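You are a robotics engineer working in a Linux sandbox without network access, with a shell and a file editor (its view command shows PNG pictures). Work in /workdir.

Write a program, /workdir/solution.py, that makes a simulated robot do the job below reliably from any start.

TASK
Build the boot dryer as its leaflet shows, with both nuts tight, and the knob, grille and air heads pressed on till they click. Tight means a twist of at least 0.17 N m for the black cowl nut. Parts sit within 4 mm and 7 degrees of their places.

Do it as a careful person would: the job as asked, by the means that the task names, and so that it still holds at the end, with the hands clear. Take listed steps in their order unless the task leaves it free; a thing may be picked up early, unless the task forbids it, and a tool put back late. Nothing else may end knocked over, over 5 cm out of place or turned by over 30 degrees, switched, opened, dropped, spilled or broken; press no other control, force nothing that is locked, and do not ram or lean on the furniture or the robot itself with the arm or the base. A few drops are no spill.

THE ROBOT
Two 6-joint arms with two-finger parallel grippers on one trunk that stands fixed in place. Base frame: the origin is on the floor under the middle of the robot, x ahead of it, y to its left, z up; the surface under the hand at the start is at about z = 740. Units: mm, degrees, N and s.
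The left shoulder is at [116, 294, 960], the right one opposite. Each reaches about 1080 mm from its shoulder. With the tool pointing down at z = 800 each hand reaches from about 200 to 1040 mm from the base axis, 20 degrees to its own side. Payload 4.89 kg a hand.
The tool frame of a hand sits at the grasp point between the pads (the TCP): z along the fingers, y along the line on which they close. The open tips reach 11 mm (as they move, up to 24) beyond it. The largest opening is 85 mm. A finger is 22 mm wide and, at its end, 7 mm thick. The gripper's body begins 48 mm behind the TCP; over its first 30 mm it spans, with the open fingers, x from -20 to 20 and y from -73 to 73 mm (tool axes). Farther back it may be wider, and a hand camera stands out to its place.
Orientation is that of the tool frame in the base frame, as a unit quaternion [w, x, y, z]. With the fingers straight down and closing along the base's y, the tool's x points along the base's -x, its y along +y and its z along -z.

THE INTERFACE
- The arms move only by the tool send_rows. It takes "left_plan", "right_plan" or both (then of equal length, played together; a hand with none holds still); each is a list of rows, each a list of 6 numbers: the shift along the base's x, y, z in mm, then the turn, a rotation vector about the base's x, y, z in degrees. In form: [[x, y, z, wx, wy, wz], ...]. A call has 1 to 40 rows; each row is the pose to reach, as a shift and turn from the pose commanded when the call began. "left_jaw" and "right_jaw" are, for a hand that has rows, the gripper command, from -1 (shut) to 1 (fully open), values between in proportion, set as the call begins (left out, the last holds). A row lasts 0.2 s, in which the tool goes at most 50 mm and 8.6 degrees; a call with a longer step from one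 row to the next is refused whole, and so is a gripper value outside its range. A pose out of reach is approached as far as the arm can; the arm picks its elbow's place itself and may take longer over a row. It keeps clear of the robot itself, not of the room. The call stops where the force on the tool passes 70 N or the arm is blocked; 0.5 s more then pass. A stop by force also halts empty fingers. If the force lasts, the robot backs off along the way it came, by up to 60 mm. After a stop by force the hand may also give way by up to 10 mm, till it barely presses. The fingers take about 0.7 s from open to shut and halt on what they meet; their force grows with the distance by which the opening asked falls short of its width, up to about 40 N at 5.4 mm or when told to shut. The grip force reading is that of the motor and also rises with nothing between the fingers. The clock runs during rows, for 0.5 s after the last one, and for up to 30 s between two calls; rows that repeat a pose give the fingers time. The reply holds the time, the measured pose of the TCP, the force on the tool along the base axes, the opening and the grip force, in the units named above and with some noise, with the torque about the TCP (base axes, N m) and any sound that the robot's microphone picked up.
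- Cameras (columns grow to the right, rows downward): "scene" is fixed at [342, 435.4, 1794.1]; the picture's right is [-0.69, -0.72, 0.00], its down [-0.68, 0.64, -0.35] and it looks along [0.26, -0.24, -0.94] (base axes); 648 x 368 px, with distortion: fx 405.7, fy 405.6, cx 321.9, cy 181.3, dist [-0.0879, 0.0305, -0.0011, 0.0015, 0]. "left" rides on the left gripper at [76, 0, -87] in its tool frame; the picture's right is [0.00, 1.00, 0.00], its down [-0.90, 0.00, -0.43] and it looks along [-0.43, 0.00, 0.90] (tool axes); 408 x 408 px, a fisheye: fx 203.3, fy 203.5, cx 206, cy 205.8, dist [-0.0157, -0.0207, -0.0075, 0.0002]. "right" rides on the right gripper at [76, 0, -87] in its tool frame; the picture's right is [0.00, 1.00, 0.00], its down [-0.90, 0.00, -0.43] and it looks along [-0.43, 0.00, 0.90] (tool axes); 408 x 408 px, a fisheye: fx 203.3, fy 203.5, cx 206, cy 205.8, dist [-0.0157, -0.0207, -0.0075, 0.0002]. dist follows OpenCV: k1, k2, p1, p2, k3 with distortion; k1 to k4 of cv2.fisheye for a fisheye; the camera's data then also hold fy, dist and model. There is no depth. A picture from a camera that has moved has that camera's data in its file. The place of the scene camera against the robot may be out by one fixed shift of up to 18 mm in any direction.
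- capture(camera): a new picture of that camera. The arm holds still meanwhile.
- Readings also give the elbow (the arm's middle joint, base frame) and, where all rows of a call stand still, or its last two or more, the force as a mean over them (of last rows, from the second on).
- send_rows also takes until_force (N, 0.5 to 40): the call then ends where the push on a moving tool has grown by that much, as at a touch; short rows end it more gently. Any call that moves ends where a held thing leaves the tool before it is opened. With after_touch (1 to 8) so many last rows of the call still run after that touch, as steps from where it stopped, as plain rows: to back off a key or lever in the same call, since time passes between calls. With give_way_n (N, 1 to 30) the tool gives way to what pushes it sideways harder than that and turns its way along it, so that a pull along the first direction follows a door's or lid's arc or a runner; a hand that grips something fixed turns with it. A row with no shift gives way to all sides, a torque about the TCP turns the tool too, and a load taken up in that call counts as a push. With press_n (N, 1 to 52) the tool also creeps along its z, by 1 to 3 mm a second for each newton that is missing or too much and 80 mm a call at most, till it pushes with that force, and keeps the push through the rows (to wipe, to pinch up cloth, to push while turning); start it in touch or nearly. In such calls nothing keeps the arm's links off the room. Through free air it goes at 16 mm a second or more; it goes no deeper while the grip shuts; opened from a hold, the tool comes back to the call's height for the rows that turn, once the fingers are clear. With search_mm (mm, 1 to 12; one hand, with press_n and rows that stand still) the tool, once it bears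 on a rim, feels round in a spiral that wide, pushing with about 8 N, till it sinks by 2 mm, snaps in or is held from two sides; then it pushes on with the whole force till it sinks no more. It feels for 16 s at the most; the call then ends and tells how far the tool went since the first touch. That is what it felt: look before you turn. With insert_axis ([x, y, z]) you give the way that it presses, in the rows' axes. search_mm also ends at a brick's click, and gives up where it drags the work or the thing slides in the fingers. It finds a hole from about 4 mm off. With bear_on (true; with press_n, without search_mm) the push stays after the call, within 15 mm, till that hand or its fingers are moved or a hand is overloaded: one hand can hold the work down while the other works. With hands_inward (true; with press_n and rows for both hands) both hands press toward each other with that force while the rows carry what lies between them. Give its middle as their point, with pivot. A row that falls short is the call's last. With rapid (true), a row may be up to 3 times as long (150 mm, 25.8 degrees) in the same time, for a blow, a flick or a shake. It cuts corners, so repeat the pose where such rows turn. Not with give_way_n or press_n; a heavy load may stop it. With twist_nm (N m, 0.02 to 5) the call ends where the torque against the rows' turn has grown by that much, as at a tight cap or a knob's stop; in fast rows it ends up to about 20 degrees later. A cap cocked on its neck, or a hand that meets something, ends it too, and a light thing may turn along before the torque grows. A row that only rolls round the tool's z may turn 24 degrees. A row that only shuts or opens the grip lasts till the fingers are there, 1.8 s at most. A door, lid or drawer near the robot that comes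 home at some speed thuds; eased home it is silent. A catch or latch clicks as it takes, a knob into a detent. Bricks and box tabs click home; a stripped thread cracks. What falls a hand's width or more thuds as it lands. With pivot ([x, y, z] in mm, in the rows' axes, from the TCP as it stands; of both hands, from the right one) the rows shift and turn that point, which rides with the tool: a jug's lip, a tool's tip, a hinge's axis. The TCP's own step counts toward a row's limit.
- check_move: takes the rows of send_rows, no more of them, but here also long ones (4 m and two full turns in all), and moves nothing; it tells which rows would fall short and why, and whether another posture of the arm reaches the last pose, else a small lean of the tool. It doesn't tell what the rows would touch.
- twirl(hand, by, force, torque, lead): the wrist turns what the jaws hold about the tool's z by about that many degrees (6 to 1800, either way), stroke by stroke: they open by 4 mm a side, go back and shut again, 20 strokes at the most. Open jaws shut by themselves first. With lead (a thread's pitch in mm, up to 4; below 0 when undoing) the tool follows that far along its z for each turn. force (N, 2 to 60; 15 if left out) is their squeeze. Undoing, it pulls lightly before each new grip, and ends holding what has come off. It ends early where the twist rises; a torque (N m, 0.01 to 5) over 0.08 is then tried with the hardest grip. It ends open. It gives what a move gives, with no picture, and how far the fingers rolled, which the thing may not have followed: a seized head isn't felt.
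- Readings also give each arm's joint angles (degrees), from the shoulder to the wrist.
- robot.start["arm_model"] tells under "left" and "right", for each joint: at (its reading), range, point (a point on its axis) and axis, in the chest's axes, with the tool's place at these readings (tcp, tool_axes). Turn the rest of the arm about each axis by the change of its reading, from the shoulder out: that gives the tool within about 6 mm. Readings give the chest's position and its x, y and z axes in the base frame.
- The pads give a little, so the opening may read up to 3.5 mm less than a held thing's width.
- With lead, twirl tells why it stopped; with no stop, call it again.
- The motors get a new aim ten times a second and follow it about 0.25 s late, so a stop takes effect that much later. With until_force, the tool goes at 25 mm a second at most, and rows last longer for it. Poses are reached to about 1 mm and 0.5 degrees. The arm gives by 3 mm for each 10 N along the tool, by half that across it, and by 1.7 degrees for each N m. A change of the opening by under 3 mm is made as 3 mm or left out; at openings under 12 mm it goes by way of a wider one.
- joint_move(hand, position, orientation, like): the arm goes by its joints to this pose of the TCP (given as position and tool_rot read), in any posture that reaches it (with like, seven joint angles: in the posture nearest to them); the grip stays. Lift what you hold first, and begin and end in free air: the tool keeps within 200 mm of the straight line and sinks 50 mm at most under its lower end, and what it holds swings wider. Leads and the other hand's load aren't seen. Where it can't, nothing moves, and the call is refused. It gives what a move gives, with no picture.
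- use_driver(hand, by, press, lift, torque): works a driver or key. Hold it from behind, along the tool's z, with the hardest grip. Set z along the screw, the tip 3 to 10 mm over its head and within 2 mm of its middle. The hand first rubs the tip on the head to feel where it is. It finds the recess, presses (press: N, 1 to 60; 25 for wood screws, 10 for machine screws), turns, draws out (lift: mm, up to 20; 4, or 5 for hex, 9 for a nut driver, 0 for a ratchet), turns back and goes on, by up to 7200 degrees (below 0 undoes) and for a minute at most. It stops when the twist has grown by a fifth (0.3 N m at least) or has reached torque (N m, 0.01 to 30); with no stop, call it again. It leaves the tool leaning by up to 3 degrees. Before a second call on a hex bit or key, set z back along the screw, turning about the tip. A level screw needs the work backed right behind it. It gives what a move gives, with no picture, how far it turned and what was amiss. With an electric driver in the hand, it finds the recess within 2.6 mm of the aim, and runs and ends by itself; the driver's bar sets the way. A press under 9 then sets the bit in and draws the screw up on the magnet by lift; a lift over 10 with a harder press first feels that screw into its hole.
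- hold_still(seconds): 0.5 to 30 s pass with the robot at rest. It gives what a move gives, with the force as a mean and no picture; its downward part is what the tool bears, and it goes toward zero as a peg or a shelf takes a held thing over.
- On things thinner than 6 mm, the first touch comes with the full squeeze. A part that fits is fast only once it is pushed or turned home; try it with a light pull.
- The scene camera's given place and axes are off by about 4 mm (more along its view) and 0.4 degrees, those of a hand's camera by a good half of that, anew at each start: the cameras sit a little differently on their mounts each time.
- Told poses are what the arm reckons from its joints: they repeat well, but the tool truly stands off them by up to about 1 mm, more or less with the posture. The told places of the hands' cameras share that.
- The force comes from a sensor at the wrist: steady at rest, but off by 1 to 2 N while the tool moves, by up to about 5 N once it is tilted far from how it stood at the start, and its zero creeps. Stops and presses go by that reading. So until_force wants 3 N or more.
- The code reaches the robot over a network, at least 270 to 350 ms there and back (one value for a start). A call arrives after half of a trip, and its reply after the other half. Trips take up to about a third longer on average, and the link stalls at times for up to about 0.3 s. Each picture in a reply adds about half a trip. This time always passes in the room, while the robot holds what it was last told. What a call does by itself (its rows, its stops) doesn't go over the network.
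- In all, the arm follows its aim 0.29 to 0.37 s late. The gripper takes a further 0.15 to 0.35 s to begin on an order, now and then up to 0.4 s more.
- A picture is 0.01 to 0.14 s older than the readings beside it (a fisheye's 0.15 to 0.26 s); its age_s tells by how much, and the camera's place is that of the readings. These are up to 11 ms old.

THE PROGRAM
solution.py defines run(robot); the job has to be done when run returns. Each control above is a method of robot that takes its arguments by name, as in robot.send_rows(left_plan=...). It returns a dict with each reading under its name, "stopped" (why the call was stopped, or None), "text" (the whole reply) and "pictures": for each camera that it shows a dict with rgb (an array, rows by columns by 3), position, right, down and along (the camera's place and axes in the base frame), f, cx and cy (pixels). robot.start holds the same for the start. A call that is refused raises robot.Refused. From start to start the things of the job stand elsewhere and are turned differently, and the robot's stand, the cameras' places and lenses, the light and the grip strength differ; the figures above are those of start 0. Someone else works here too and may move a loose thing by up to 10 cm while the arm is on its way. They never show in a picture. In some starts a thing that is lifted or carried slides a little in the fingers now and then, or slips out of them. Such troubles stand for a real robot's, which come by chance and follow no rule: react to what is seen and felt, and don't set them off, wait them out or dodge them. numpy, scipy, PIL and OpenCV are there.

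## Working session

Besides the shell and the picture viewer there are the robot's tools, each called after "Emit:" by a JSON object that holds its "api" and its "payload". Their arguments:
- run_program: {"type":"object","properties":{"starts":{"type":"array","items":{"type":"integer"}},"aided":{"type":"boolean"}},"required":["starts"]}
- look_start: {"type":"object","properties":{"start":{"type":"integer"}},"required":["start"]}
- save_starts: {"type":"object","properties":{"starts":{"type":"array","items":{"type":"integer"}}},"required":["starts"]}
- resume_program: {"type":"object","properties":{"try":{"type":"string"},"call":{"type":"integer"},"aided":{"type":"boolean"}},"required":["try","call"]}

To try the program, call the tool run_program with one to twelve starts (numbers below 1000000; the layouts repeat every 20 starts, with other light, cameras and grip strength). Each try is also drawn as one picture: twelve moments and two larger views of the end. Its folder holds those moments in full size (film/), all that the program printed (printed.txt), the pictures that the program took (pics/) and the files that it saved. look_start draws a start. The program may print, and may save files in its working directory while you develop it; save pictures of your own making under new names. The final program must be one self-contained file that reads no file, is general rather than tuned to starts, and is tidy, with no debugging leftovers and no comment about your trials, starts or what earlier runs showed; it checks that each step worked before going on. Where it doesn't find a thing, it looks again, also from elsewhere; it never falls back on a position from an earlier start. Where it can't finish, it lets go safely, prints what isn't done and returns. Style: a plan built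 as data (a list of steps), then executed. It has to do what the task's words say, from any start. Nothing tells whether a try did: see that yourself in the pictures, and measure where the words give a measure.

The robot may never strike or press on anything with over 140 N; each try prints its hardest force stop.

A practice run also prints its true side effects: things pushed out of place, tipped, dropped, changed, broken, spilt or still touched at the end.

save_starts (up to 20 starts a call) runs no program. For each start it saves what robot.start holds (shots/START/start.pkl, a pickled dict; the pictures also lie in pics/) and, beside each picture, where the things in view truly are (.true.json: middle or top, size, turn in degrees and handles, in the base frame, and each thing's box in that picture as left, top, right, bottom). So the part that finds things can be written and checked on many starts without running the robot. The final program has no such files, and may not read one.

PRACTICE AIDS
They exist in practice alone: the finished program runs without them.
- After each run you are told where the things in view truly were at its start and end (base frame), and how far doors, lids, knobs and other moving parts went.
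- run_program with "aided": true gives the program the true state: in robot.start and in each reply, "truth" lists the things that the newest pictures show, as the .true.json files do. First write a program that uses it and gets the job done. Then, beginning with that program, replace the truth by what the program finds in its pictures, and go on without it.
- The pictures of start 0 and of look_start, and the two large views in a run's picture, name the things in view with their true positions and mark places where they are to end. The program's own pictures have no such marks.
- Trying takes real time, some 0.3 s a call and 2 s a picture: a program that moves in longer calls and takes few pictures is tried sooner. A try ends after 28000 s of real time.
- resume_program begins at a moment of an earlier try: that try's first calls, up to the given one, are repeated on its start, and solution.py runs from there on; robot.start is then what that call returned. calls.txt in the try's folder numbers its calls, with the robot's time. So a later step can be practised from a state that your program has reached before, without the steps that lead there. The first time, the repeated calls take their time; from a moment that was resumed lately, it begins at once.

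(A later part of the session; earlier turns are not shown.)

Emit:
{"api": "run_program", "payload": {"starts": [300,301,302,303,304,305,306,307,308,309]}}

```text
start 300: the program ran to its end; ended at 1040 s after 396 calls; force stops 0; side effects: none; picture: runs/030_start300/film.png
truly, at the start (base frame, mm): fan wheel middle [469.0, 29.0, 747.0], turned -73.0 degrees; fan cowl middle [539.0, 391.0, 757.0], turned 4.0 degrees; dust filter middle [817.0, 467.0, 748.0], turned 79.0 degrees; cedar cartridge middle [499.0, 510.0, 761.0], turned 33.0 degrees; long air tube middle [746.0, 476.0, 810.0], turned -175.0 degrees; cedar cartridge middle [851.0, -211.0, 761.0], turned -33.0 degrees; long air tube middle [506.0, -123.0, 810.0], turned -129.0 degrees; cedar cartridge middle [912.0, 379.0, 761.0], turned 115.0 degrees; short air tube middle [769.0, 351.0, 785.0], turned 112.0 degrees; cedar cartridge middle [730.0, -111.0, 761.0], turned -101.0 degrees; short air tube middle [654.0, -64.0, 785.0], turned 167.0 degrees; fan grille middle [430.0, -93.0, 749.0], turned -112.0 degrees; heat knob middle [504.0, 249.0, 749.0], turned 53.0 degrees; black cowl nut middle [486.0, 117.0, 747.0], turned 89.0 degrees; black cowl nut middle [734.0, -46.0, 747.0], turned 54.0 degrees; air head middle [515.0, 182.0, 762.0], turned -162.0 degrees
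truly, at the end (base frame, mm): fan cowl middle [633.0, 185.0, 812.0], turned 90.0 degrees; dust filter middle [632.0, 185.0, 826.0], turned 78.0 degrees; long air tube middle [718.0, 261.0, 871.0], turned -174.0 degrees; long air tube middle [718.0, 187.0, 871.0], turned -128.0 degrees; short air tube middle [717.0, 39.0, 846.0], turned 113.0 degrees; short air tube middle [718.0, 113.0, 846.0], turned 166.0 degrees; fan grille middle [633.0, 185.0, 830.0], turned -113.0 degrees; heat knob middle [632.0, 39.0, 806.0], turned 52.0 degrees; black cowl nut middle [633.0, 252.0, 808.0], turned 63.0 degrees; black cowl nut middle [633.0, 120.0, 808.0], turned 27.0 degrees; air head middle [717.0, 39.0, 899.0], turned -162.0 degrees; air head middle [718.0, 261.0, 949.0], turned 149.0 degrees; air head middle [718.0, 113.0, 899.0], turned -160.0 degrees; air head middle [718.0, 187.0, 949.0], turned -29.0 degrees; brass thumb nut middle [469.0, -434.0, 747.0], turned 90.0 degrees; heel riser middle [551.0, -434.0, 746.0], turned -90.0 degrees
Trying again: the fan cowl did not go on.
The boot dryer is built.

start 301: the program ran to its end; ended at 1052 s after 403 calls; force stops 0; side effects: none; picture: runs/030_start301/film.png
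truly, at the start (base frame, mm): fan wheel middle [455.0, 28.0, 747.0], turned -11.0 degrees; fan cowl middle [524.0, 84.0, 757.0], turned -91.0 degrees; dust filter middle [539.0, 295.0, 748.0], turned -68.0 degrees; cedar cartridge middle [880.0, 426.0, 761.0], turned -121.0 degrees; long air tube middle [723.0, 467.0, 810.0], turned 29.0 degrees; cedar cartridge middle [776.0, -120.0, 761.0], turned 78.0 degrees; long air tube middle [686.0, -81.0, 810.0], turned -170.0 degrees; cedar cartridge middle [566.0, 410.0, 761.0], turned 50.0 degrees; short air tube middle [724.0, 354.0, 785.0], turned -18.0 degrees; cedar cartridge middle [835.0, -90.0, 761.0], turned -147.0 degrees; short air tube middle [640.0, -154.0, 785.0], turned 55.0 degrees; fan grille middle [544.0, -91.0, 749.0], turned -149.0 degrees; heat knob middle [457.0, 107.0, 749.0], turned -170.0 degrees; black cowl nut middle [471.0, 475.0, 747.0], turned 140.0 degrees; black cowl nut middle [579.0, -195.0, 747.0], turned 128.0 degrees; air head middle [507.0, 412.0, 762.0], turned -55.0 degrees
truly, at the end (base frame, mm): fan cowl middle [633.0, 185.0, 812.0], turned -90.0 degrees; dust filter middle [633.0, 185.0, 826.0], turned -68.0 degrees; long air tube middle [717.0, 262.0, 871.0], turned 29.0 degrees; long air tube middle [718.0, 187.0, 871.0], turned -170.0 degrees; short air tube middle [718.0, 39.0, 846.0], turned -19.0 degrees; short air tube middle [717.0, 114.0, 846.0], turned 55.0 degrees; fan grille middle [633.0, 185.0, 830.0], turned -149.0 degrees; heat knob middle [633.0, 38.0, 806.0], turned -172.0 degrees; black cowl nut middle [633.0, 251.0, 808.0], turned 115.0 degrees; black cowl nut middle [633.0, 119.0, 808.0], turned 104.0 degrees; air head middle [718.0, 187.0, 949.0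], turned -55.0 degrees; air head middle [717.0, 114.0, 899.0], turned -119.0 degrees; air head middle [717.0, 262.0, 949.0], turned -121.0 degrees; air head middle [718.0, 39.0, 899.0], turned -91.0 degrees; boot dryer base middle [673.0, 150.0, 780.0], turned -90.0 degrees; brass thumb nut middle [469.0, -434.0, 747.0], turned 90.0 degrees
The boot dryer is built.

start 302: the program ran to its end; ended at 1043 s after 411 calls; force stops 0; side effects: none; picture: runs/030_start302/film.png
truly, at the start (base frame, mm): fan wheel middle [718.0, -208.0, 747.0], turned -62.0 degrees; fan cowl middle [442.0, 149.0, 757.0], turned -91.0 degrees; dust filter middle [369.0, 207.0, 748.0], turned -25.0 degrees; cedar cartridge middle [768.0, 387.0, 761.0], turned -134.0 degrees; long air tube middle [476.0, 520.0, 810.0], turned 124.0 degrees; cedar cartridge middle [634.0, -68.0, 761.0], turned -166.0 degrees; long air tube middle [712.0, -132.0, 810.0], turned 169.0 degrees; cedar cartridge middle [344.0, 300.0, 761.0], turned -171.0 degrees; short air tube middle [605.0, 355.0, 785.0], turned -63.0 degrees; cedar cartridge middle [524.0, -52.0, 761.0], turned 144.0 degrees; short air tube middle [597.0, -122.0, 785.0], turned -106.0 degrees; fan grille middle [400.0, -164.0, 749.0], turned 54.0 degrees; heat knob middle [664.0, 352.0, 749.0], turned 77.0 degrees; black cowl nut middle [430.0, 305.0, 747.0], turned 147.0 degrees; black cowl nut middle [342.0, -14.0, 747.0], turned 138.0 degrees; air head middle [344.0, 487.0, 762.0], turned 67.0 degrees
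truly, at the end (base frame, mm): fan cowl middle [532.0, 186.0, 812.0], turned -90.0 degrees; dust filter middle [531.0, 186.0, 826.0], turned -23.0 degrees; long air tube middle [617.0, 261.0, 871.0], turned 124.0 degrees; long air tube middle [617.0, 187.0, 871.0], turned 169.0 degrees; short air tube middle [617.0, 40.0, 846.0], turned -64.0 degrees; short air tube middle [617.0, 114.0, 846.0], turned -106.0 degrees; fan grille middle [532.0, 186.0, 830.0], turned 55.0 degrees; heat knob middle [532.0, 39.0, 806.0], turned 76.0 degrees; black cowl nut middle [533.0, 252.0, 808.0], turned 122.0 degrees; black cowl nut middle [532.0, 120.0, 808.0], turned 115.0 degrees; air head middle [617.0, 40.0, 899.0], turned 67.0 degrees; air head middle [617.0, 187.0, 949.0], turned -29.0 degrees; air head middle [617.0, 114.0, 899.0], turned -134.0 degrees; air head middle [617.0, 261.0, 949.0], turned 174.0 degrees; brass thumb nut middle [369.0, -434.0, 747.0], turned 90.0 degrees; boot dryer base middle [572.0, 150.0, 780.0], turned -90.0 degrees
The boot dryer is built.

start 303: the program ran to its end; ended at 1083 s after 423 calls; force stops 0; side effects: none; picture: runs/030_start303/film.png
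truly, at the start (base frame, mm): fan wheel middle [322.0, 313.0, 747.0], turned 33.0 degrees; fan cowl middle [247.0, 514.0, 757.0], turned -91.0 degrees; dust filter middle [297.0, 647.0, 748.0], turned 31.0 degrees; cedar cartridge middle [322.0, 476.0, 761.0], turned -54.0 degrees; long air tube middle [593.0, 324.0, 810.0], turned 105.0 degrees; cedar cartridge middle [296.0, 42.0, 761.0], turned -21.0 degrees; long air tube middle [355.0, 73.0, 810.0], turned 13.0 degrees; cedar cartridge middle [595.0, 625.0, 761.0], turned 146.0 degrees; short air tube middle [618.0, 671.0, 785.0], turned 88.0 degrees; cedar cartridge middle [487.0, -14.0, 761.0], turned -8.0 degrees; short air tube middle [670.0, 64.0, 785.0], turned 89.0 degrees; fan grille middle [456.0, 53.0, 749.0], turned -96.0 degrees; heat knob middle [394.0, 578.0, 749.0], turned -124.0 degrees; black cowl nut middle [310.0, 381.0, 747.0], turned -50.0 degrees; black cowl nut middle [374.0, -57.0, 747.0], turned -36.0 degrees; air head middle [490.0, 624.0, 762.0], turned 56.0 degrees
truly, at the end (base frame, mm): fan cowl middle [432.0, 335.0, 812.0], turned 90.0 degrees; dust filter middle [432.0, 335.0, 826.0], turned 31.0 degrees; long air tube middle [517.0, 411.0, 871.0], turned 106.0 degrees; long air tube middle [517.0, 337.0, 871.0], turned 13.0 degrees; short air tube middle [517.0, 263.0, 846.0], turned 87.0 degrees; short air tube middle [517.0, 188.0, 846.0], turned 89.0 degrees; fan grille middle [432.0, 335.0, 830.0], turned -96.0 degrees; heat knob middle [432.0, 188.0, 806.0], turned -123.0 degrees; black cowl nut middle [433.0, 401.0, 808.0], turned -74.0 degrees; black cowl nut middle [432.0, 269.0, 808.0], turned -66.0 degrees; air head middle [517.0, 337.0, 949.0], turned 56.0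 degrees; air head middle [517.0, 263.0, 899.0], turned -18.0 degrees; air head middle [517.0, 411.0, 949.0], turned -97.0 degrees; air head middle [517.0, 188.0, 899.0], turned 68.0 degrees; boot dryer base middle [472.0, 300.0, 780.0], turned -90.0 degrees; heel riser middle [351.0, -656.0, 746.0], turned -90.0 degrees
Trying again: the fingers did not get hold of the heat knob.
The boot dryer is built.

start 304: the program ran to its end; ended at 1196 s after 505 calls; force stops 0; side effects: none; picture: runs/030_start304/film.png
truly, at the start (base frame, mm): fan wheel middle [486.0, 12.0, 747.0], turned -169.0 degrees; fan cowl middle [392.0, 231.0, 757.0], turned 89.0 degrees; dust filter middle [639.0, 528.0, 748.0], turned -155.0 degrees; cedar cartridge middle [487.0, 232.0, 761.0], turned -132.0 degrees; long air tube middle [696.0, 394.0, 810.0], turned 151.0 degrees; cedar cartridge middle [739.0, -23.0, 761.0], turned 111.0 degrees; long air tube middle [500.0, -125.0, 810.0], turned -88.0 degrees; cedar cartridge middle [463.0, 303.0, 761.0], turned -35.0 degrees; short air tube middle [494.0, 532.0, 785.0], turned -164.0 degrees; cedar cartridge middle [552.0, -108.0, 761.0], turned 74.0 degrees; short air tube middle [444.0, -85.0, 785.0], turned 32.0 degrees; fan grille middle [671.0, -135.0, 749.0], turned -105.0 degrees; heat knob middle [414.0, 26.0, 749.0], turned 135.0 degrees; black cowl nut middle [608.0, 426.0, 747.0], turned -62.0 degrees; black cowl nut middle [694.0, -56.0, 747.0], turned -73.0 degrees; air head middle [555.0, 374.0, 762.0], turned 91.0 degrees
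truly, at the end (base frame, mm): fan cowl middle [583.0, 185.0, 812.0], turned 90.0 degrees; dust filter middle [583.0, 185.0, 826.0], turned -128.0 degrees; long air tube middle [667.0, 261.0, 871.0], turned 150.0 degrees; long air tube middle [667.0, 188.0, 871.0], turned -87.0 degrees; short air tube middle [668.0, 113.0, 846.0], turned -163.0 degrees; short air tube middle [667.0, 40.0, 846.0], turned 32.0 degrees; fan grille middle [583.0, 185.0, 830.0], turned -105.0 degrees; heat knob middle [583.0, 38.0, 806.0], turned 135.0 degrees; black cowl nut middle [583.0, 251.0, 808.0], turned -78.0 degrees; black cowl nut middle [583.0, 119.0, 808.0], turned -99.0 degrees; air head middle [668.0, 188.0, 949.0], turned 91.0 degrees; air head middle [668.0, 113.0, 899.0], turned 14.0 degrees; air head middle [667.0, 261.0, 949.0], turned -146.0 degrees; air head middle [667.0, 40.0, 899.0], turned -137.0 degrees; brass thumb nut middle [419.0, -434.0, 747.0], turned 90.0 degrees; heel riser middle [501.0, -434.0, 746.0], turned -90.0 degrees
Trying again: the fingers did not get hold of the dust filter.
Trying again: the air head slipped out of the fingers.
The boot dryer is built.

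start 305: the program ran to its end; ended at 990 s after 384 calls; force stops 0; side effects: none; picture: runs/030_start305/film.png
truly, at the start (base frame, mm): fan wheel middle [320.0, -5.0, 747.0], turned 161.0 degrees; fan cowl middle [293.0, 162.0, 757.0], turned -60.0 degrees; dust filter middle [393.0, 31.0, 748.0], turned 49.0 degrees; cedar cartridge middle [395.0, 156.0, 761.0], turned 111.0 degrees; long air tube middle [621.0, 328.0, 810.0], turned 103.0 degrees; cedar cartridge middle [401.0, -49.0, 761.0], turned 16.0 degrees; long air tube middle [673.0, -202.0, 810.0], turned 77.0 degrees; cedar cartridge middle [510.0, 407.0, 761.0], turned -160.0 degrees; short air tube middle [415.0, 455.0, 785.0], turned -115.0 degrees; cedar cartridge middle [391.0, 110.0, 761.0], turned 133.0 degrees; short air tube middle [440.0, -182.0, 785.0], turned 144.0 degrees; fan grille middle [330.0, -109.0, 749.0], turned -94.0 degrees; heat knob middle [402.0, 377.0, 749.0], turned 179.0 degrees; black cowl nut middle [519.0, 448.0, 747.0], turned -91.0 degrees; black cowl nut middle [531.0, -114.0, 747.0], turned 148.0 degrees; air head middle [654.0, 433.0, 762.0], turned 60.0 degrees
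truly, at the end (base frame, mm): fan cowl middle [483.0, 185.0, 812.0], turned -90.0 degrees; dust filter middle [483.0, 185.0, 826.0], turned 49.0 degrees; long air tube middle [568.0, 187.0, 871.0], turned 103.0 degrees; long air tube middle [568.0, 261.0, 871.0], turned 78.0 degrees; short air tube middle [567.0, 113.0, 846.0], turned -118.0 degrees; short air tube middle [567.0, 39.0, 846.0], turned 144.0 degrees; fan grille middle [483.0, 185.0, 830.0], turned -94.0 degrees; heat knob middle [483.0, 38.0, 806.0], turned 178.0 degrees; black cowl nut middle [483.0, 251.0, 808.0], turned -111.0 degrees; black cowl nut middle [483.0, 119.0, 808.0], turned 132.0 degrees; air head middle [568.0, 261.0, 949.0], turned 61.0 degrees; air head middle [568.0, 187.0, 949.0], turned -34.0 degrees; air head middle [567.0, 39.0, 899.0], turned -109.0 degrees; air head middle [567.0, 113.0, 899.0], turned 87.0 degrees; heel riser middle [401.0, -434.0, 746.0], turned -90.0 degrees; brass thumb nut middle [319.0, -434.0, 747.0], turned 90.0 degrees
The boot dryer is built.

start 306: the program ran to its end; ended at 984 s after 385 calls; force stops 0; side effects: none; picture: runs/030_start306/film.png
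truly, at the start (base frame, mm): fan wheel middle [476.0, 212.0, 747.0], turned -149.0 degrees; fan cowl middle [478.0, 344.0, 757.0], turned 94.0 degrees; dust filter middle [474.0, 110.0, 748.0], turned -99.0 degrees; cedar cartridge middle [706.0, 531.0, 761.0], turned 1.0 degrees; long air tube middle [616.0, 390.0, 810.0], turned 62.0 degrees; cedar cartridge middle [543.0, -163.0, 761.0], turned -123.0 degrees; long air tube middle [596.0, -117.0, 810.0], turned 112.0 degrees; cedar cartridge middle [764.0, 390.0, 761.0], turned 156.0 degrees; short air tube middle [720.0, 392.0, 785.0], turned 93.0 degrees; cedar cartridge middle [799.0, 118.0, 761.0], turned 169.0 degrees; short air tube middle [891.0, -34.0, 785.0], turned 137.0 degrees; fan grille middle [537.0, -19.0, 749.0], turned -50.0 degrees; heat knob middle [559.0, 421.0, 749.0], turned -88.0 degrees; black cowl nut middle [802.0, 509.0, 747.0], turned 89.0 degrees; black cowl nut middle [460.0, -39.0, 747.0], turned -27.0 degrees; air head middle [682.0, 454.0, 762.0], turned 51.0 degrees
truly, at the end (base frame, mm): fan cowl middle [633.0, 234.0, 812.0], turned 91.0 degrees; long air tube middle [717.0, 311.0, 871.0], turned 61.0 degrees; long air tube middle [717.0, 237.0, 871.0], turned 116.0 degrees; short air tube middle [717.0, 90.0, 846.0], turned 93.0 degrees; short air tube middle [718.0, 163.0, 846.0], turned 137.0 degrees; fan grille middle [633.0, 234.0, 830.0], turned -49.0 degrees; heat knob middle [633.0, 88.0, 806.0], turned -88.0 degrees; black cowl nut middle [633.0, 301.0, 808.0], turned 72.0 degrees; black cowl nut middle [633.0, 169.0, 808.0], turned -33.0 degrees; air head middle [717.0, 237.0, 949.0], turned 51.0 degrees; air head middle [717.0, 90.0, 899.0], turned 50.0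 degrees; air head middle [717.0, 311.0, 949.0], turned 108.0 degrees; air head middle [718.0, 163.0, 899.0], turned 174.0 degrees; brass thumb nut middle [469.0, -384.0, 747.0], turned 90.0 degrees; heel riser middle [551.0, -756.0, 746.0], turned -90.0 degrees; heel riser middle [551.0, -384.0, 746.0], turned -90.0 degrees
The boot dryer is built.

start 307: the program ran to its end; ended at 1043 s after 385 calls; force stops 0; side effects: none; picture: runs/030_start307/film.png
truly, at the start (base frame, mm): fan wheel middle [573.0, -56.0, 747.0], turned -159.0 degrees; fan cowl middle [381.0, 187.0, 757.0], turned -97.0 degrees; dust filter middle [300.0, 139.0, 748.0], turned -110.0 degrees; cedar cartridge middle [418.0, 423.0, 761.0], turned 134.0 degrees; long air tube middle [647.0, 503.0, 810.0], turned -172.0 degrees; cedar cartridge middle [480.0, -211.0, 761.0], turned -132.0 degrees; long air tube middle [312.0, -208.0, 810.0], turned 103.0 degrees; cedar cartridge middle [568.0, 518.0, 761.0], turned 42.0 degrees; short air tube middle [546.0, 347.0, 785.0], turned -112.0 degrees; cedar cartridge middle [303.0, -110.0, 761.0], turned 156.0 degrees; short air tube middle [396.0, -67.0, 785.0], turned 113.0 degrees; fan grille middle [310.0, -13.0, 749.0], turned 43.0 degrees; heat knob middle [404.0, 334.0, 749.0], turned 41.0 degrees; black cowl nut middle [460.0, 339.0, 747.0], turned -104.0 degrees; black cowl nut middle [407.0, -143.0, 747.0], turned 96.0 degrees; air head middle [571.0, 464.0, 762.0], turned -90.0 degrees
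truly, at the end (base frame, mm): fan cowl middle [482.0, 185.0, 812.0], turned -90.0 degrees; dust filter middle [481.0, 186.0, 826.0], turned -109.0 degrees; long air tube middle [567.0, 262.0, 871.0], turned -172.0 degrees; long air tube middle [567.0, 188.0, 871.0], turned 103.0 degrees; short air tube middle [567.0, 114.0, 846.0], turned -112.0 degrees; short air tube middle [567.0, 40.0, 846.0], turned 112.0 degrees; fan grille middle [482.0, 185.0, 830.0], turned 43.0 degrees; heat knob middle [482.0, 39.0, 806.0], turned 43.0 degrees; black cowl nut middle [483.0, 252.0, 808.0], turned -130.0 degrees; black cowl nut middle [482.0, 120.0, 808.0], turned 16.0 degrees; air head middle [568.0, 262.0, 949.0], turned -90.0 degrees; air head middle [567.0, 40.0, 899.0], turned 112.0 degrees; air head middle [567.0, 114.0, 899.0], turned 7.0 degrees; air head middle [567.0, 188.0, 949.0], turned -27.0 degrees; heel riser middle [401.0, -434.0, 746.0], turned -90.0 degrees; brass thumb nut middle [319.0, -434.0, 747.0], turned 90.0 degrees
The boot dryer is built.

start 308: the program ran to its end; ended at 1019 s after 390 calls; force stops 0; side effects: none; picture: runs/030_start308/film.png
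truly, at the start (base frame, mm): fan wheel middle [396.0, -170.0, 747.0], turned 79.0 degrees; fan cowl middle [467.0, 163.0, 757.0], turned -96.0 degrees; dust filter middle [494.0, 9.0, 748.0], turned -19.0 degrees; cedar cartridge middle [420.0, 470.0, 761.0], turned 174.0 degrees; long air tube middle [757.0, 463.0, 810.0], turned 3.0 degrees; cedar cartridge middle [741.0, 75.0, 761.0], turned -1.0 degrees; long air tube middle [509.0, -74.0, 810.0], turned 34.0 degrees; cedar cartridge middle [455.0, 308.0, 761.0], turned 100.0 degrees; short air tube middle [708.0, 349.0, 785.0], turned -120.0 degrees; cedar cartridge middle [562.0, -183.0, 761.0], turned -97.0 degrees; short air tube middle [728.0, -126.0, 785.0], turned 52.0 degrees; fan grille middle [416.0, 17.0, 749.0], turned 168.0 degrees; heat knob middle [525.0, 328.0, 749.0], turned 107.0 degrees; black cowl nut middle [652.0, 461.0, 747.0], turned -97.0 degrees; black cowl nut middle [503.0, -137.0, 747.0], turned -143.0 degrees; air head middle [481.0, 529.0, 762.0], turned -99.0 degrees
truly, at the end (base frame, mm): fan cowl middle [584.0, 184.0, 812.0], turned -90.0 degrees; dust filter middle [583.0, 184.0, 826.0], turned -20.0 degrees; long air tube middle [668.0, 261.0, 871.0], turned 4.0 degrees; long air tube middle [669.0, 187.0, 871.0], turned 34.0 degrees; short air tube middle [669.0, 38.0, 846.0], turned -120.0 degrees; short air tube middle [669.0, 113.0, 846.0], turned 53.0 degrees; fan grille middle [584.0, 184.0, 830.0], turned 178.0 degrees; heat knob middle [584.0, 38.0, 806.0], turned 95.0 degrees; black cowl nut middle [583.0, 251.0, 808.0], turned -122.0 degrees; black cowl nut middle [584.0, 119.0, 808.0], turned -171.0 degrees; air head middle [668.0, 261.0, 949.0], turned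 -96.0 degrees; air head middle [669.0, 38.0, 899.0], turned -154.0 degrees; air head middle [669.0, 187.0, 949.0], turned -4.0 degrees; air head middle [669.0, 113.0, 899.0], turned -1.0 degrees; boot dryer base middle [624.0, 150.0, 780.0], turned -90.0 degrees; dryer leaflet middle [894.0, 176.0, 873.0], turned -99.0 degrees
The boot dryer is built.

start 309: the program ran to its end; ended at 1072 s after 415 calls; force stops 0; side effects: none; picture: runs/030_start309/film.png
truly, at the start (base frame, mm): fan wheel middle [411.0, 383.0, 747.0], turned 130.0 degrees; fan cowl middle [361.0, 160.0, 757.0], turned 96.0 degrees; dust filter middle [389.0, 622.0, 748.0], turned 88.0 degrees; cedar cartridge middle [609.0, 490.0, 761.0], turned -7.0 degrees; long air tube middle [492.0, 452.0, 810.0], turned -96.0 degrees; cedar cartridge middle [654.0, 60.0, 761.0], turned -106.0 degrees; long air tube middle [510.0, -86.0, 810.0], turned 165.0 degrees; cedar cartridge middle [382.0, 533.0, 761.0], turned -148.0 degrees; short air tube middle [637.0, 443.0, 785.0], turned 57.0 degrees; cedar cartridge middle [656.0, -81.0, 761.0], turned -173.0 degrees; short air tube middle [725.0, -18.0, 785.0], turned 72.0 degrees; fan grille middle [425.0, 33.0, 749.0], turned -86.0 degrees; heat knob middle [687.0, 505.0, 749.0], turned -23.0 degrees; black cowl nut middle [599.0, 633.0, 747.0], turned 129.0 degrees; black cowl nut middle [364.0, -67.0, 747.0], turned 55.0 degrees; air head middle [402.0, 456.0, 762.0], turned -81.0 degrees
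truly, at the end (base frame, mm): fan cowl middle [534.0, 285.0, 812.0], turned 90.0 degrees; dust filter middle [533.0, 285.0, 826.0], turned 87.0 degrees; long air tube middle [618.0, 361.0, 871.0], turned -95.0 degrees; long air tube middle [618.0, 287.0, 871.0], turned 165.0 degrees; short air tube middle [618.0, 139.0, 846.0], turned 56.0 degrees; short air tube middle [618.0, 213.0, 846.0], turned 73.0 degrees; fan grille middle [534.0, 285.0, 830.0], turned -86.0 degrees; heat knob middle [533.0, 138.0, 806.0], turned -7.0 degrees; black cowl nut middle [533.0, 351.0, 808.0], turned 102.0 degrees; black cowl nut middle [533.0, 219.0, 808.0], turned 24.0 degrees; air head middle [618.0, 287.0, 949.0], turned -91.0 degrees; air head middle [618.0, 213.0, 899.0], turned -170.0 degrees; air head middle [618.0, 361.0, 949.0], turned 95.0 degrees; air head middle [618.0, 139.0, 899.0], turned 35.0 degrees; heel riser middle [451.0, -706.0, 746.0], turned -90.0 degrees; heel block middle [451.0, -795.0, 757.0], turned -90.0 degrees
The boot dryer is built.
```

```bash
cd /workdir && ls && ls runs | tail -15 && wc -l solution.py && cmp solution.py dev/plain_v1.py && echo same && ls runs/030_start304
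```

```text
data
dev
mk.sh
pics
runs
shots
solution.py
src
src_old
src_old2
src_old3
src_old4
src_old5
start0
029_start203
029_start207
029_start210
029_start214
029_start218
030_start300
030_start301
030_start302
030_start303
030_start304
030_start305
030_start306
030_start307
030_start308
030_start309
1845 solution.py
same
calls.txt
film
film.png
pics
printed.txt
solution.py
```

```bash
cd /workdir && sed -n 1,420p solution.py
```

```text
"""Builds the boot dryer in the order of its leaflet.

PLAN lists the steps. The left hand's camera finds the base and the parts by fitting their outlines to its pictures.
Each part is then taken, put on, fastened and checked; one that has moved or fallen is searched for and taken again.
Lengths are in mm, angles in degrees, forces in N and twists in N m.
"""
import heapq
import math
from contextlib import suppress
from dataclasses import dataclass, field
from functools import lru_cache, partial
from itertools import chain, islice, product, takewhile

import cv2
import numpy as np
from scipy import ndimage
from scipy.spatial.transform import Rotation

TABLE = 740.0


# ------------------------------------------------------------------ geometry

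UP = np.array([0.0, 0.0, 1.0])
DOWN = np.diag([-1.0, 1.0, -1.0])


def first(pair):
    return pair[0]


def rot(degrees):
    return cv2.Rodrigues(np.radians(np.asarray(degrees, float)))[0]


def rotvec(matrix):
    return Rotation.from_matrix(matrix).as_rotvec(degrees=True)


def spin(yaw):
    return rot([0, 0, yaw])


def unit(v):
    return v / (np.linalg.norm(v, axis=-1, keepdims=True) + 1e-12)


def wrap(angle, period=360.0):
    return (angle + period / 2) % period - period / 2


def angle_between(a, b):
    return math.degrees(math.acos(np.clip(a @ b, -1, 1)))


def heading_of(v):
    return math.degrees(math.atan2(v[1], v[0]))


def lean_to(axis):
    """The shortest turn that takes the vertical to this axis, as a rotation vector."""
    side = np.cross(UP, axis)
    if np.linalg.norm(side) < 1e-9:
        return np.array([0.0 if axis[2] > 0 else 180.0, 0, 0])
    return unit(side) * math.degrees(math.atan2(np.linalg.norm(side), axis[2]))


def pose(position, yaw=0.0, tilt=0.0):
    """A hand's pose: place, yaw and lean. The tilt is about the line on which the fingers close."""
    return np.array([*position, yaw, *(tilt * spin(yaw)[:2, 1])], float)


def attitude(p):
    return rot([p[4], p[5], 0]) @ spin(p[3]) @ DOWN


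def pose_of(position, matrix, yaw_near):
    lean = lean_to(-matrix[:, 2])
    flat = rot(-lean) @ matrix @ DOWN
    yaw = heading_of(flat[:, 0])
    return np.array([*position, yaw_near + wrap(yaw - yaw_near), lean[0], lean[1]])


def raised(p, by):
    return p + np.array([0, 0, by, 0, 0, 0])


def at_height(p, z):
    return raised(p, z - p[2])


def between(a, b, step, turn):
    """Evenly spaced poses after a, up to and including b."""
    d = b - a
    swing = np.linalg.norm(d[3:])
    n = max(1, math.ceil(np.linalg.norm(d[:3]) / step), math.ceil(swing / turn))
    return [a + d * k / n for k in range(1, n + 1)]


def path(start, waypoints, step, turn):
    return [p for a, b in zip((start, *waypoints), waypoints) for p in between(a, b, step, turn)]


@dataclass
class Frame:
    """Where a rigid thing is: its origin and its axes (as columns)."""
    origin: np.ndarray
    axes: np.ndarray = field(default_factory=lambda: np.eye(3))

    def out(self, points):
        return np.asarray(points, float) @ self.axes.T + self.origin

    def into(self, points):
        return (np.asarray(points, float) - self.origin) @ self.axes

    def __matmul__(self, other):
        return Frame(self.out(other.origin), self.axes @ other.axes)

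    def inverse(self):
        return Frame(-self.origin @ self.axes, self.axes.T)

    @property
    def yaw(self):
        return heading_of(self.axes[:, 0])

    @property
    def tilt(self):
        return angle_between(self.axes[:, 2], UP)


def standing(x, y, z=TABLE, yaw=0.0):
    return Frame(np.array([x, y, z], float), spin(yaw))


def tool_frame(p):
    return Frame(p[:3].copy(), attitude(p))


@dataclass
class Solid:
    """A box between two corners of a frame or, if round, the cylinder within that box."""
    frame: Frame
    low: tuple
    high: tuple
    round: bool = False

    def __post_init__(self):
        self.middle = self.frame.out((np.array(self.high) + self.low) / 2)
        self.size = math.dist(self.high, self.low) / 2

    def distance(self, points):
        half = (np.array(self.high) - self.low) / 2
        q = np.abs(self.frame.into(points) - self.low - half)
        if self.round:
            d = np.stack([np.hypot(q[..., 0], q[..., 1]) - half[0], q[..., 2] - half[2]], -1)
        else:
            d = q - half
        return np.linalg.norm(np.maximum(d, 0), axis=-1) + np.minimum(d.max(-1), 0)

    def hides(self, eye, points):
        """Which points lie behind this solid, as seen from the eye."""
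        start = self.frame.into(eye)
        way = self.frame.into(points) - start + 1e-9
        a, b = (self.low - start) / way, (self.high - start) / way
        enter, leave = np.minimum(a, b), np.maximum(a, b)
        if self.round:
            o = start[:2] - (np.array(self.high[:2]) + self.low[:2]) / 2
            radius = (self.high[0] - self.low[0]) / 2
            w2, ow = (way[..., :2] ** 2).sum(-1), way[..., :2] @ o
            root = np.sqrt(np.maximum(ow ** 2 - w2 * (o @ o - radius ** 2), 0))
            enter[..., 0], leave[..., 0] = (-ow - root) / w2, (-ow + root) / w2
        enter, leave = enter.max(-1), leave.min(-1)
        return (enter < leave) & (enter < 1) & (leave > 0)


def post(frame, radius, bottom, top, at=(0, 0)):
    return Solid(frame, (at[0] - radius, at[1] - radius, bottom), (at[0] + radius, at[1] + radius, top), True)


def clearance(balls, solids):
    """The least distance between any ball (x, y, z, radius) and any solid."""
    return min(((s.distance(balls[:, :3]) - balls[:, 3]).min() for s in solids), default=1e3)


def beads(a, b, radius, count):
    return [[*p, radius] for p in np.linspace(a, b, count)]


def placed(frame, balls):
    return np.c_[frame.out(balls[:, :3]), balls[:, 3]]


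# ------------------------------------------------------------------ the robot

def tip_reach(gap):
    """How far the finger tips reach beyond the TCP at this opening."""
    return math.sqrt(57.15 ** 2 - (gap / 2 - 4.9) ** 2) - 33.2


@lru_cache(maxsize=None)
def hand_balls(gap):
    """The gripper with its camera as balls in the tool frame."""
    half, tip = gap / 2, tip_reach(gap)
    balls = [[0, 0, -100, 43], [0, 0, -140, 41], [0, 0, -180, 41], [81, 0, -101, 20], [55, 0, -116, 11]]
    balls += [[-45, y, z, 18] for y in (-8, 8) for z in (-97, -113)]
    balls += [[0, y, -70, 21] for y in (-15, 0, 15)]
    knee = np.array([np.interp(gap, (0, 40, 85), v) for v in ((55, 61, 62), (-66, -76, -89))])
    for s in (-1, 1):
        for x in (-10, 0, 10):
            balls += [[x, s * (half + y), tip - 1, 1] for y in (1, 6)]
            balls += beads((0.7 * x, s * (half + 9.5), tip - 10), (0.7 * x, s * (half + 9.5), tip - 40), 4.5, 5)
        for x in (-7, 7):
            balls += beads((x, s * (half + 12), tip - 44), (x, s * (half + 26), tip - 49), 7.5, 3)
            balls += beads((0.6 * x, s * (half + 26), tip - 54), (0.6 * x, s * knee[0], knee[1]), 8, 6)
            balls += beads((1.8 * x, s * (half + 8), tip - 48), (1.8 * x, s * 14, -77), 8, 5)
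        balls += beads((0, s * knee[0], knee[1]), (0, s * 35, -84), 11, 3)
    return np.array(balls, float)


def hand_solids(frame, gap):
    """The fingers and the palm as far as they block the hand camera's view."""
    half, tip = gap / 2, tip_reach(gap)
    return [Solid(frame, (-14, half - 2, -40), (14, half + 16, tip + 3)),
            Solid(frame, (-14, -half - 16, -40), (14, 2 - half, tip + 3)),
            Solid(frame, (-22, half - 2, -200), (22, 80, tip - 35)),
            Solid(frame, (-22, -80, -200), (22, 2 - half, tip - 35)),
            Solid(frame, (-24, -80, -200), (24, 80, -46))]


def hub_of(p):
    """Where the wrist's last joint is in this pose."""
    return tool_frame(p).out([0, 0, -242])


class Trouble(Exception):
    """A step did not go as planned."""


class Arm:
    """One arm: its readings, its kinematics and its moves."""

    def __init__(self, robot, side):
        self.robot, self.side = robot, side
        start = robot.start
        model = start["arm_model"][side]
        chest = Frame(np.array(start["chest position"], float), np.array(start["chest axes"], float).T)
        self.joints = [i for i, axis in enumerate(model["axis"]) if np.linalg.norm(axis) > 0.5]
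        self.zero = np.array(model["at"], float)[self.joints]
        self.limits = np.array(model["range"], float)[self.joints].T
        self.pivots = chest.out(np.array(model["point"])[self.joints])
        self.shafts = unit(np.array(model["axis"], float)[self.joints]) @ chest.axes.T
        self.tool = chest @ Frame(np.array(model["tcp"], float), np.array(model["tool_axes"], float).T)
        self.mount = np.zeros(6)
        self.zero_yaw = pose_of(self.tool.origin, self.tool.axes, 0.0)[3]
        self.heard = ""
        self.load, self.grasped = None, 0.0
        self.note(start)
        self.home = self.pose.copy()

    def ask(self, control, **arguments):
        try:
            return getattr(self.robot, control)(**arguments)
        except self.robot.Refused as refusal:
            raise Trouble(f"the robot refused: {refusal}") from refusal

    def note(self, reply):
        w, x, y, z = reply[self.side + "_tool_rot"]
        matrix = Rotation.from_quat([x, y, z, w]).as_matrix()
        self.angles = np.array(reply[self.side + "_joint angles"], float)[self.joints]
        turned = (self.angles - self.zero)[[0, 5]] @ self.shafts[[0, 5], 2]
        self.pose = pose_of(reply[self.side + "_position"], matrix, self.zero_yaw + turned)
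        self.gap = reply[self.side + "_finger_gap"]
        self.stopped = reply["stopped"]
        self.heard += str(reply.get("heard", ""))

    def forward(self, angles):
        """The tool's frame, and each joint's pivot and shaft, at these joint angles."""
        link, pivots, shafts = Frame(np.zeros(3)), [], []
        for pivot, shaft, angle in zip(self.pivots, self.shafts, angles - self.zero):
            pivots.append(link.out(pivot))
            shafts.append(link.axes @ shaft)
            turn = rot(shaft * angle)
            link = link @ Frame(pivot - turn @ pivot, turn)
        return link @ self.tool, np.array(pivots), np.array(shafts)

    def solve(self, p, angles=None):
        """The joint angles for a pose, a little inside their ranges; None if there are none."""
        goal = tool_frame(p)
        if angles is None:
            a, b = (v[:2] - self.pivots[0, :2] for v in (self.tool.origin, goal.origin))
            swing = wrap(heading_of(b) - heading_of(a))
            angles = self.zero.copy()
            angles[0] += swing * self.shafts[0, 2]
            angles[5] += (p[3] - self.zero_yaw - swing) * self.shafts[5, 2]
            if not self.limits[0, 5] - 20 < angles[5] < self.limits[1, 5] + 20:
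                return None
        low, high = self.limits[0] + (3, 3, 10, 3, 3, 3), self.limits[1] - 3
        for _ in range(25):
            angles = np.clip(angles, low, high)
            tool, pivots, shafts = self.forward(angles)
            error = np.r_[goal.origin - tool.origin, 200 * cv2.Rodrigues(goal.axes @ tool.axes.T)[0].ravel()]
            if np.linalg.norm(error) < 1:
                return angles
            rates = np.r_[np.cross(shafts, tool.origin - pivots).T, 200 * shafts.T]
            step = np.degrees(np.linalg.solve(rates.T @ rates + 100 * np.eye(6), rates.T @ error))
            angles = angles + step * min(1, 25 / np.abs(step).max())
        return None

    def link_balls(self, angles):
        """Elbow, forearm and wrist as balls."""
        tool, pivots, _ = self.forward(angles)
        elbow, wrist, knuckle = pivots[2:5]
        hub = tool.out([0, 0, -242])
        outward, backward, onward = unit(wrist - knuckle), unit(knuckle - hub), unit(wrist - elbow)
        caps = (wrist + 24 * outward, knuckle + 24 * backward, tool.out([0, 0, -266]), tool.out([0, 0, -215]))
        return np.array(beads(elbow, elbow - 130 * outward, 60, 3) + beads(elbow, wrist, 42, 8)
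                        + beads(wrist, knuckle, 42, 4) + beads(knuckle, hub, 44, 3)
                        + [[*p, 44] for p in caps] + [[*wrist + 46 * onward, 39]])

    def rows(self, poses):
        back = attitude(self.pose).T
        rows, last = [], np.zeros(3)
        for p in poses:
            turn = rotvec(attitude(p) @ back)
            other = turn - 360 * unit(turn)
            last = other if np.linalg.norm(other - last) < np.linalg.norm(turn - last) else turn
            rows.append([float(v) for v in (*(p[:3] - self.pose[:3]), *last)])
        return rows

    def jaw(self, gap):
        return {self.side + "_jaw": float(np.clip(gap / 42.5 - 1, -1, 1))}

    def reaches(self, *waypoints):
        """Asks the robot whether it can go this way without meeting itself or its limits."""
        reply = self.ask("check_move", **{self.side + "_plan": self.rows(path(self.pose, waypoints, 200, 45))})
        return "would fall short" not in reply["text"]

    def move(self, *waypoints, gap=None, step=42.0, settle=1, **options):
        """Goes through the waypoints in straight lines; tells whether it got to the last."""
        poses = []
        for a, b in zip((self.pose, *waypoints), waypoints):
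            poses += between(a, b, step, 7.5) + [b] * (math.dist(a, b) > 20)
        poses += poses[-1:] * (settle - (math.dist(a, b) > 20))
        if gap is not None:
            options.update(self.jaw(gap))
        while poses:
            batch, poses = poses[:36], poses[36:]
            rows = self.rows(batch + batch[-1:] * bool(poses))
            self.note(self.ask("send_rows", **{self.side + "_plan": rows}, **options))
            miss = self.pose - batch[-1]
            if self.stopped or np.linalg.norm(miss[:3]) > 6 or np.linalg.norm(miss[3:]) > 4:
                return False
            if poses and np.linalg.norm(miss[:3]) > 1:
                poses = between(self.pose, poses[0], step, 7.5) + poses[1:]
        return True

    def go(self, *waypoints, **options):
        """A move through free air, which has to arrive; an arm that is blocked draws back along its way."""
        start = self.pose
        arrived = self.move(*waypoints, **options)
        if not arrived and not self.stopped and math.dist(self.pose, waypoints[-1]) < 15:
            arrived = self.move(waypoints[-1], **options)
        why = self.stopped or "it fell short"
        if "blocked" in why:
            trail = path(start, waypoints, 20, 4)
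            self.move(([start] * 3 + trail)[np.argmin([math.dist(p, self.pose) for p in trail])])
        self.check_load()
        if not arrived:
            raise Trouble(f"the {self.side} arm did not get through: {why}")

    @property
    def holds(self):
        return bool(self.load) and abs(self.gap - self.grasped) < 4.5

    def check_load(self):
        if self.load and not self.holds:
            raise Trouble(f"the {self.load.kind.name} slipped out of the fingers")

    def grip(self, gap):
        """Opens or shuts the fingers on the spot."""
        self.note(self.ask("send_rows", **{self.side + "_plan": [[0.0] * 6]}, **self.jaw(gap)))

    def lower(self, *waypoints, force, step):
        """Goes down till a push of that force ends it, and eases off what push is left."""
        self.move(*waypoints, step=step, until_force=force)
        strain = self.pose[2] - waypoints[-1][2]
        if strain > 1 and not self.stopped:
            self.move(raised(self.pose, strain))
        self.check_load()

    def carried(self):
        """The part in the hand, in the base frame."""
        return Part(self.load.kind, tool_frame(self.pose) @ self.load.frame)

    def look(self):
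        reply = self.ask("capture", camera=self.side)
        return View(reply["pictures"][self.side], self)

# ------------------------------------------------------------------ pictures

GAMMA = 2.2


class View:
    """One picture of a hand camera, scaled so that the table is white (1, 1, 1)."""

    def __init__(self, picture, arm):
        self.arm, self.gap = arm, arm.gap
        self.tool = tool_frame(arm.pose)
        u, _, vt = np.linalg.svd(np.array([picture[k] for k in ("right", "down", "along")], float).T)
        self.told = Frame(np.array(picture["position"], float), u @ vt)
        self.focus = np.array([picture["f"], picture["fy"]], float)
        self.middle = np.array([picture["cx"], picture["cy"]], float)
        self.dist = np.array(picture["dist"], float)
        self.blinds = hand_solids(self.tool, arm.gap)
        rgb = np.asarray(picture["rgb"], np.float32)
        self.size = np.array(rgb.shape[1::-1])
        least = rgb.min(2)
        low, high = np.percentile(least[least > 8], (75, 95))
        self.rgb = rgb / np.median(rgb[(least >= low) & (least <= high)], 0)
```

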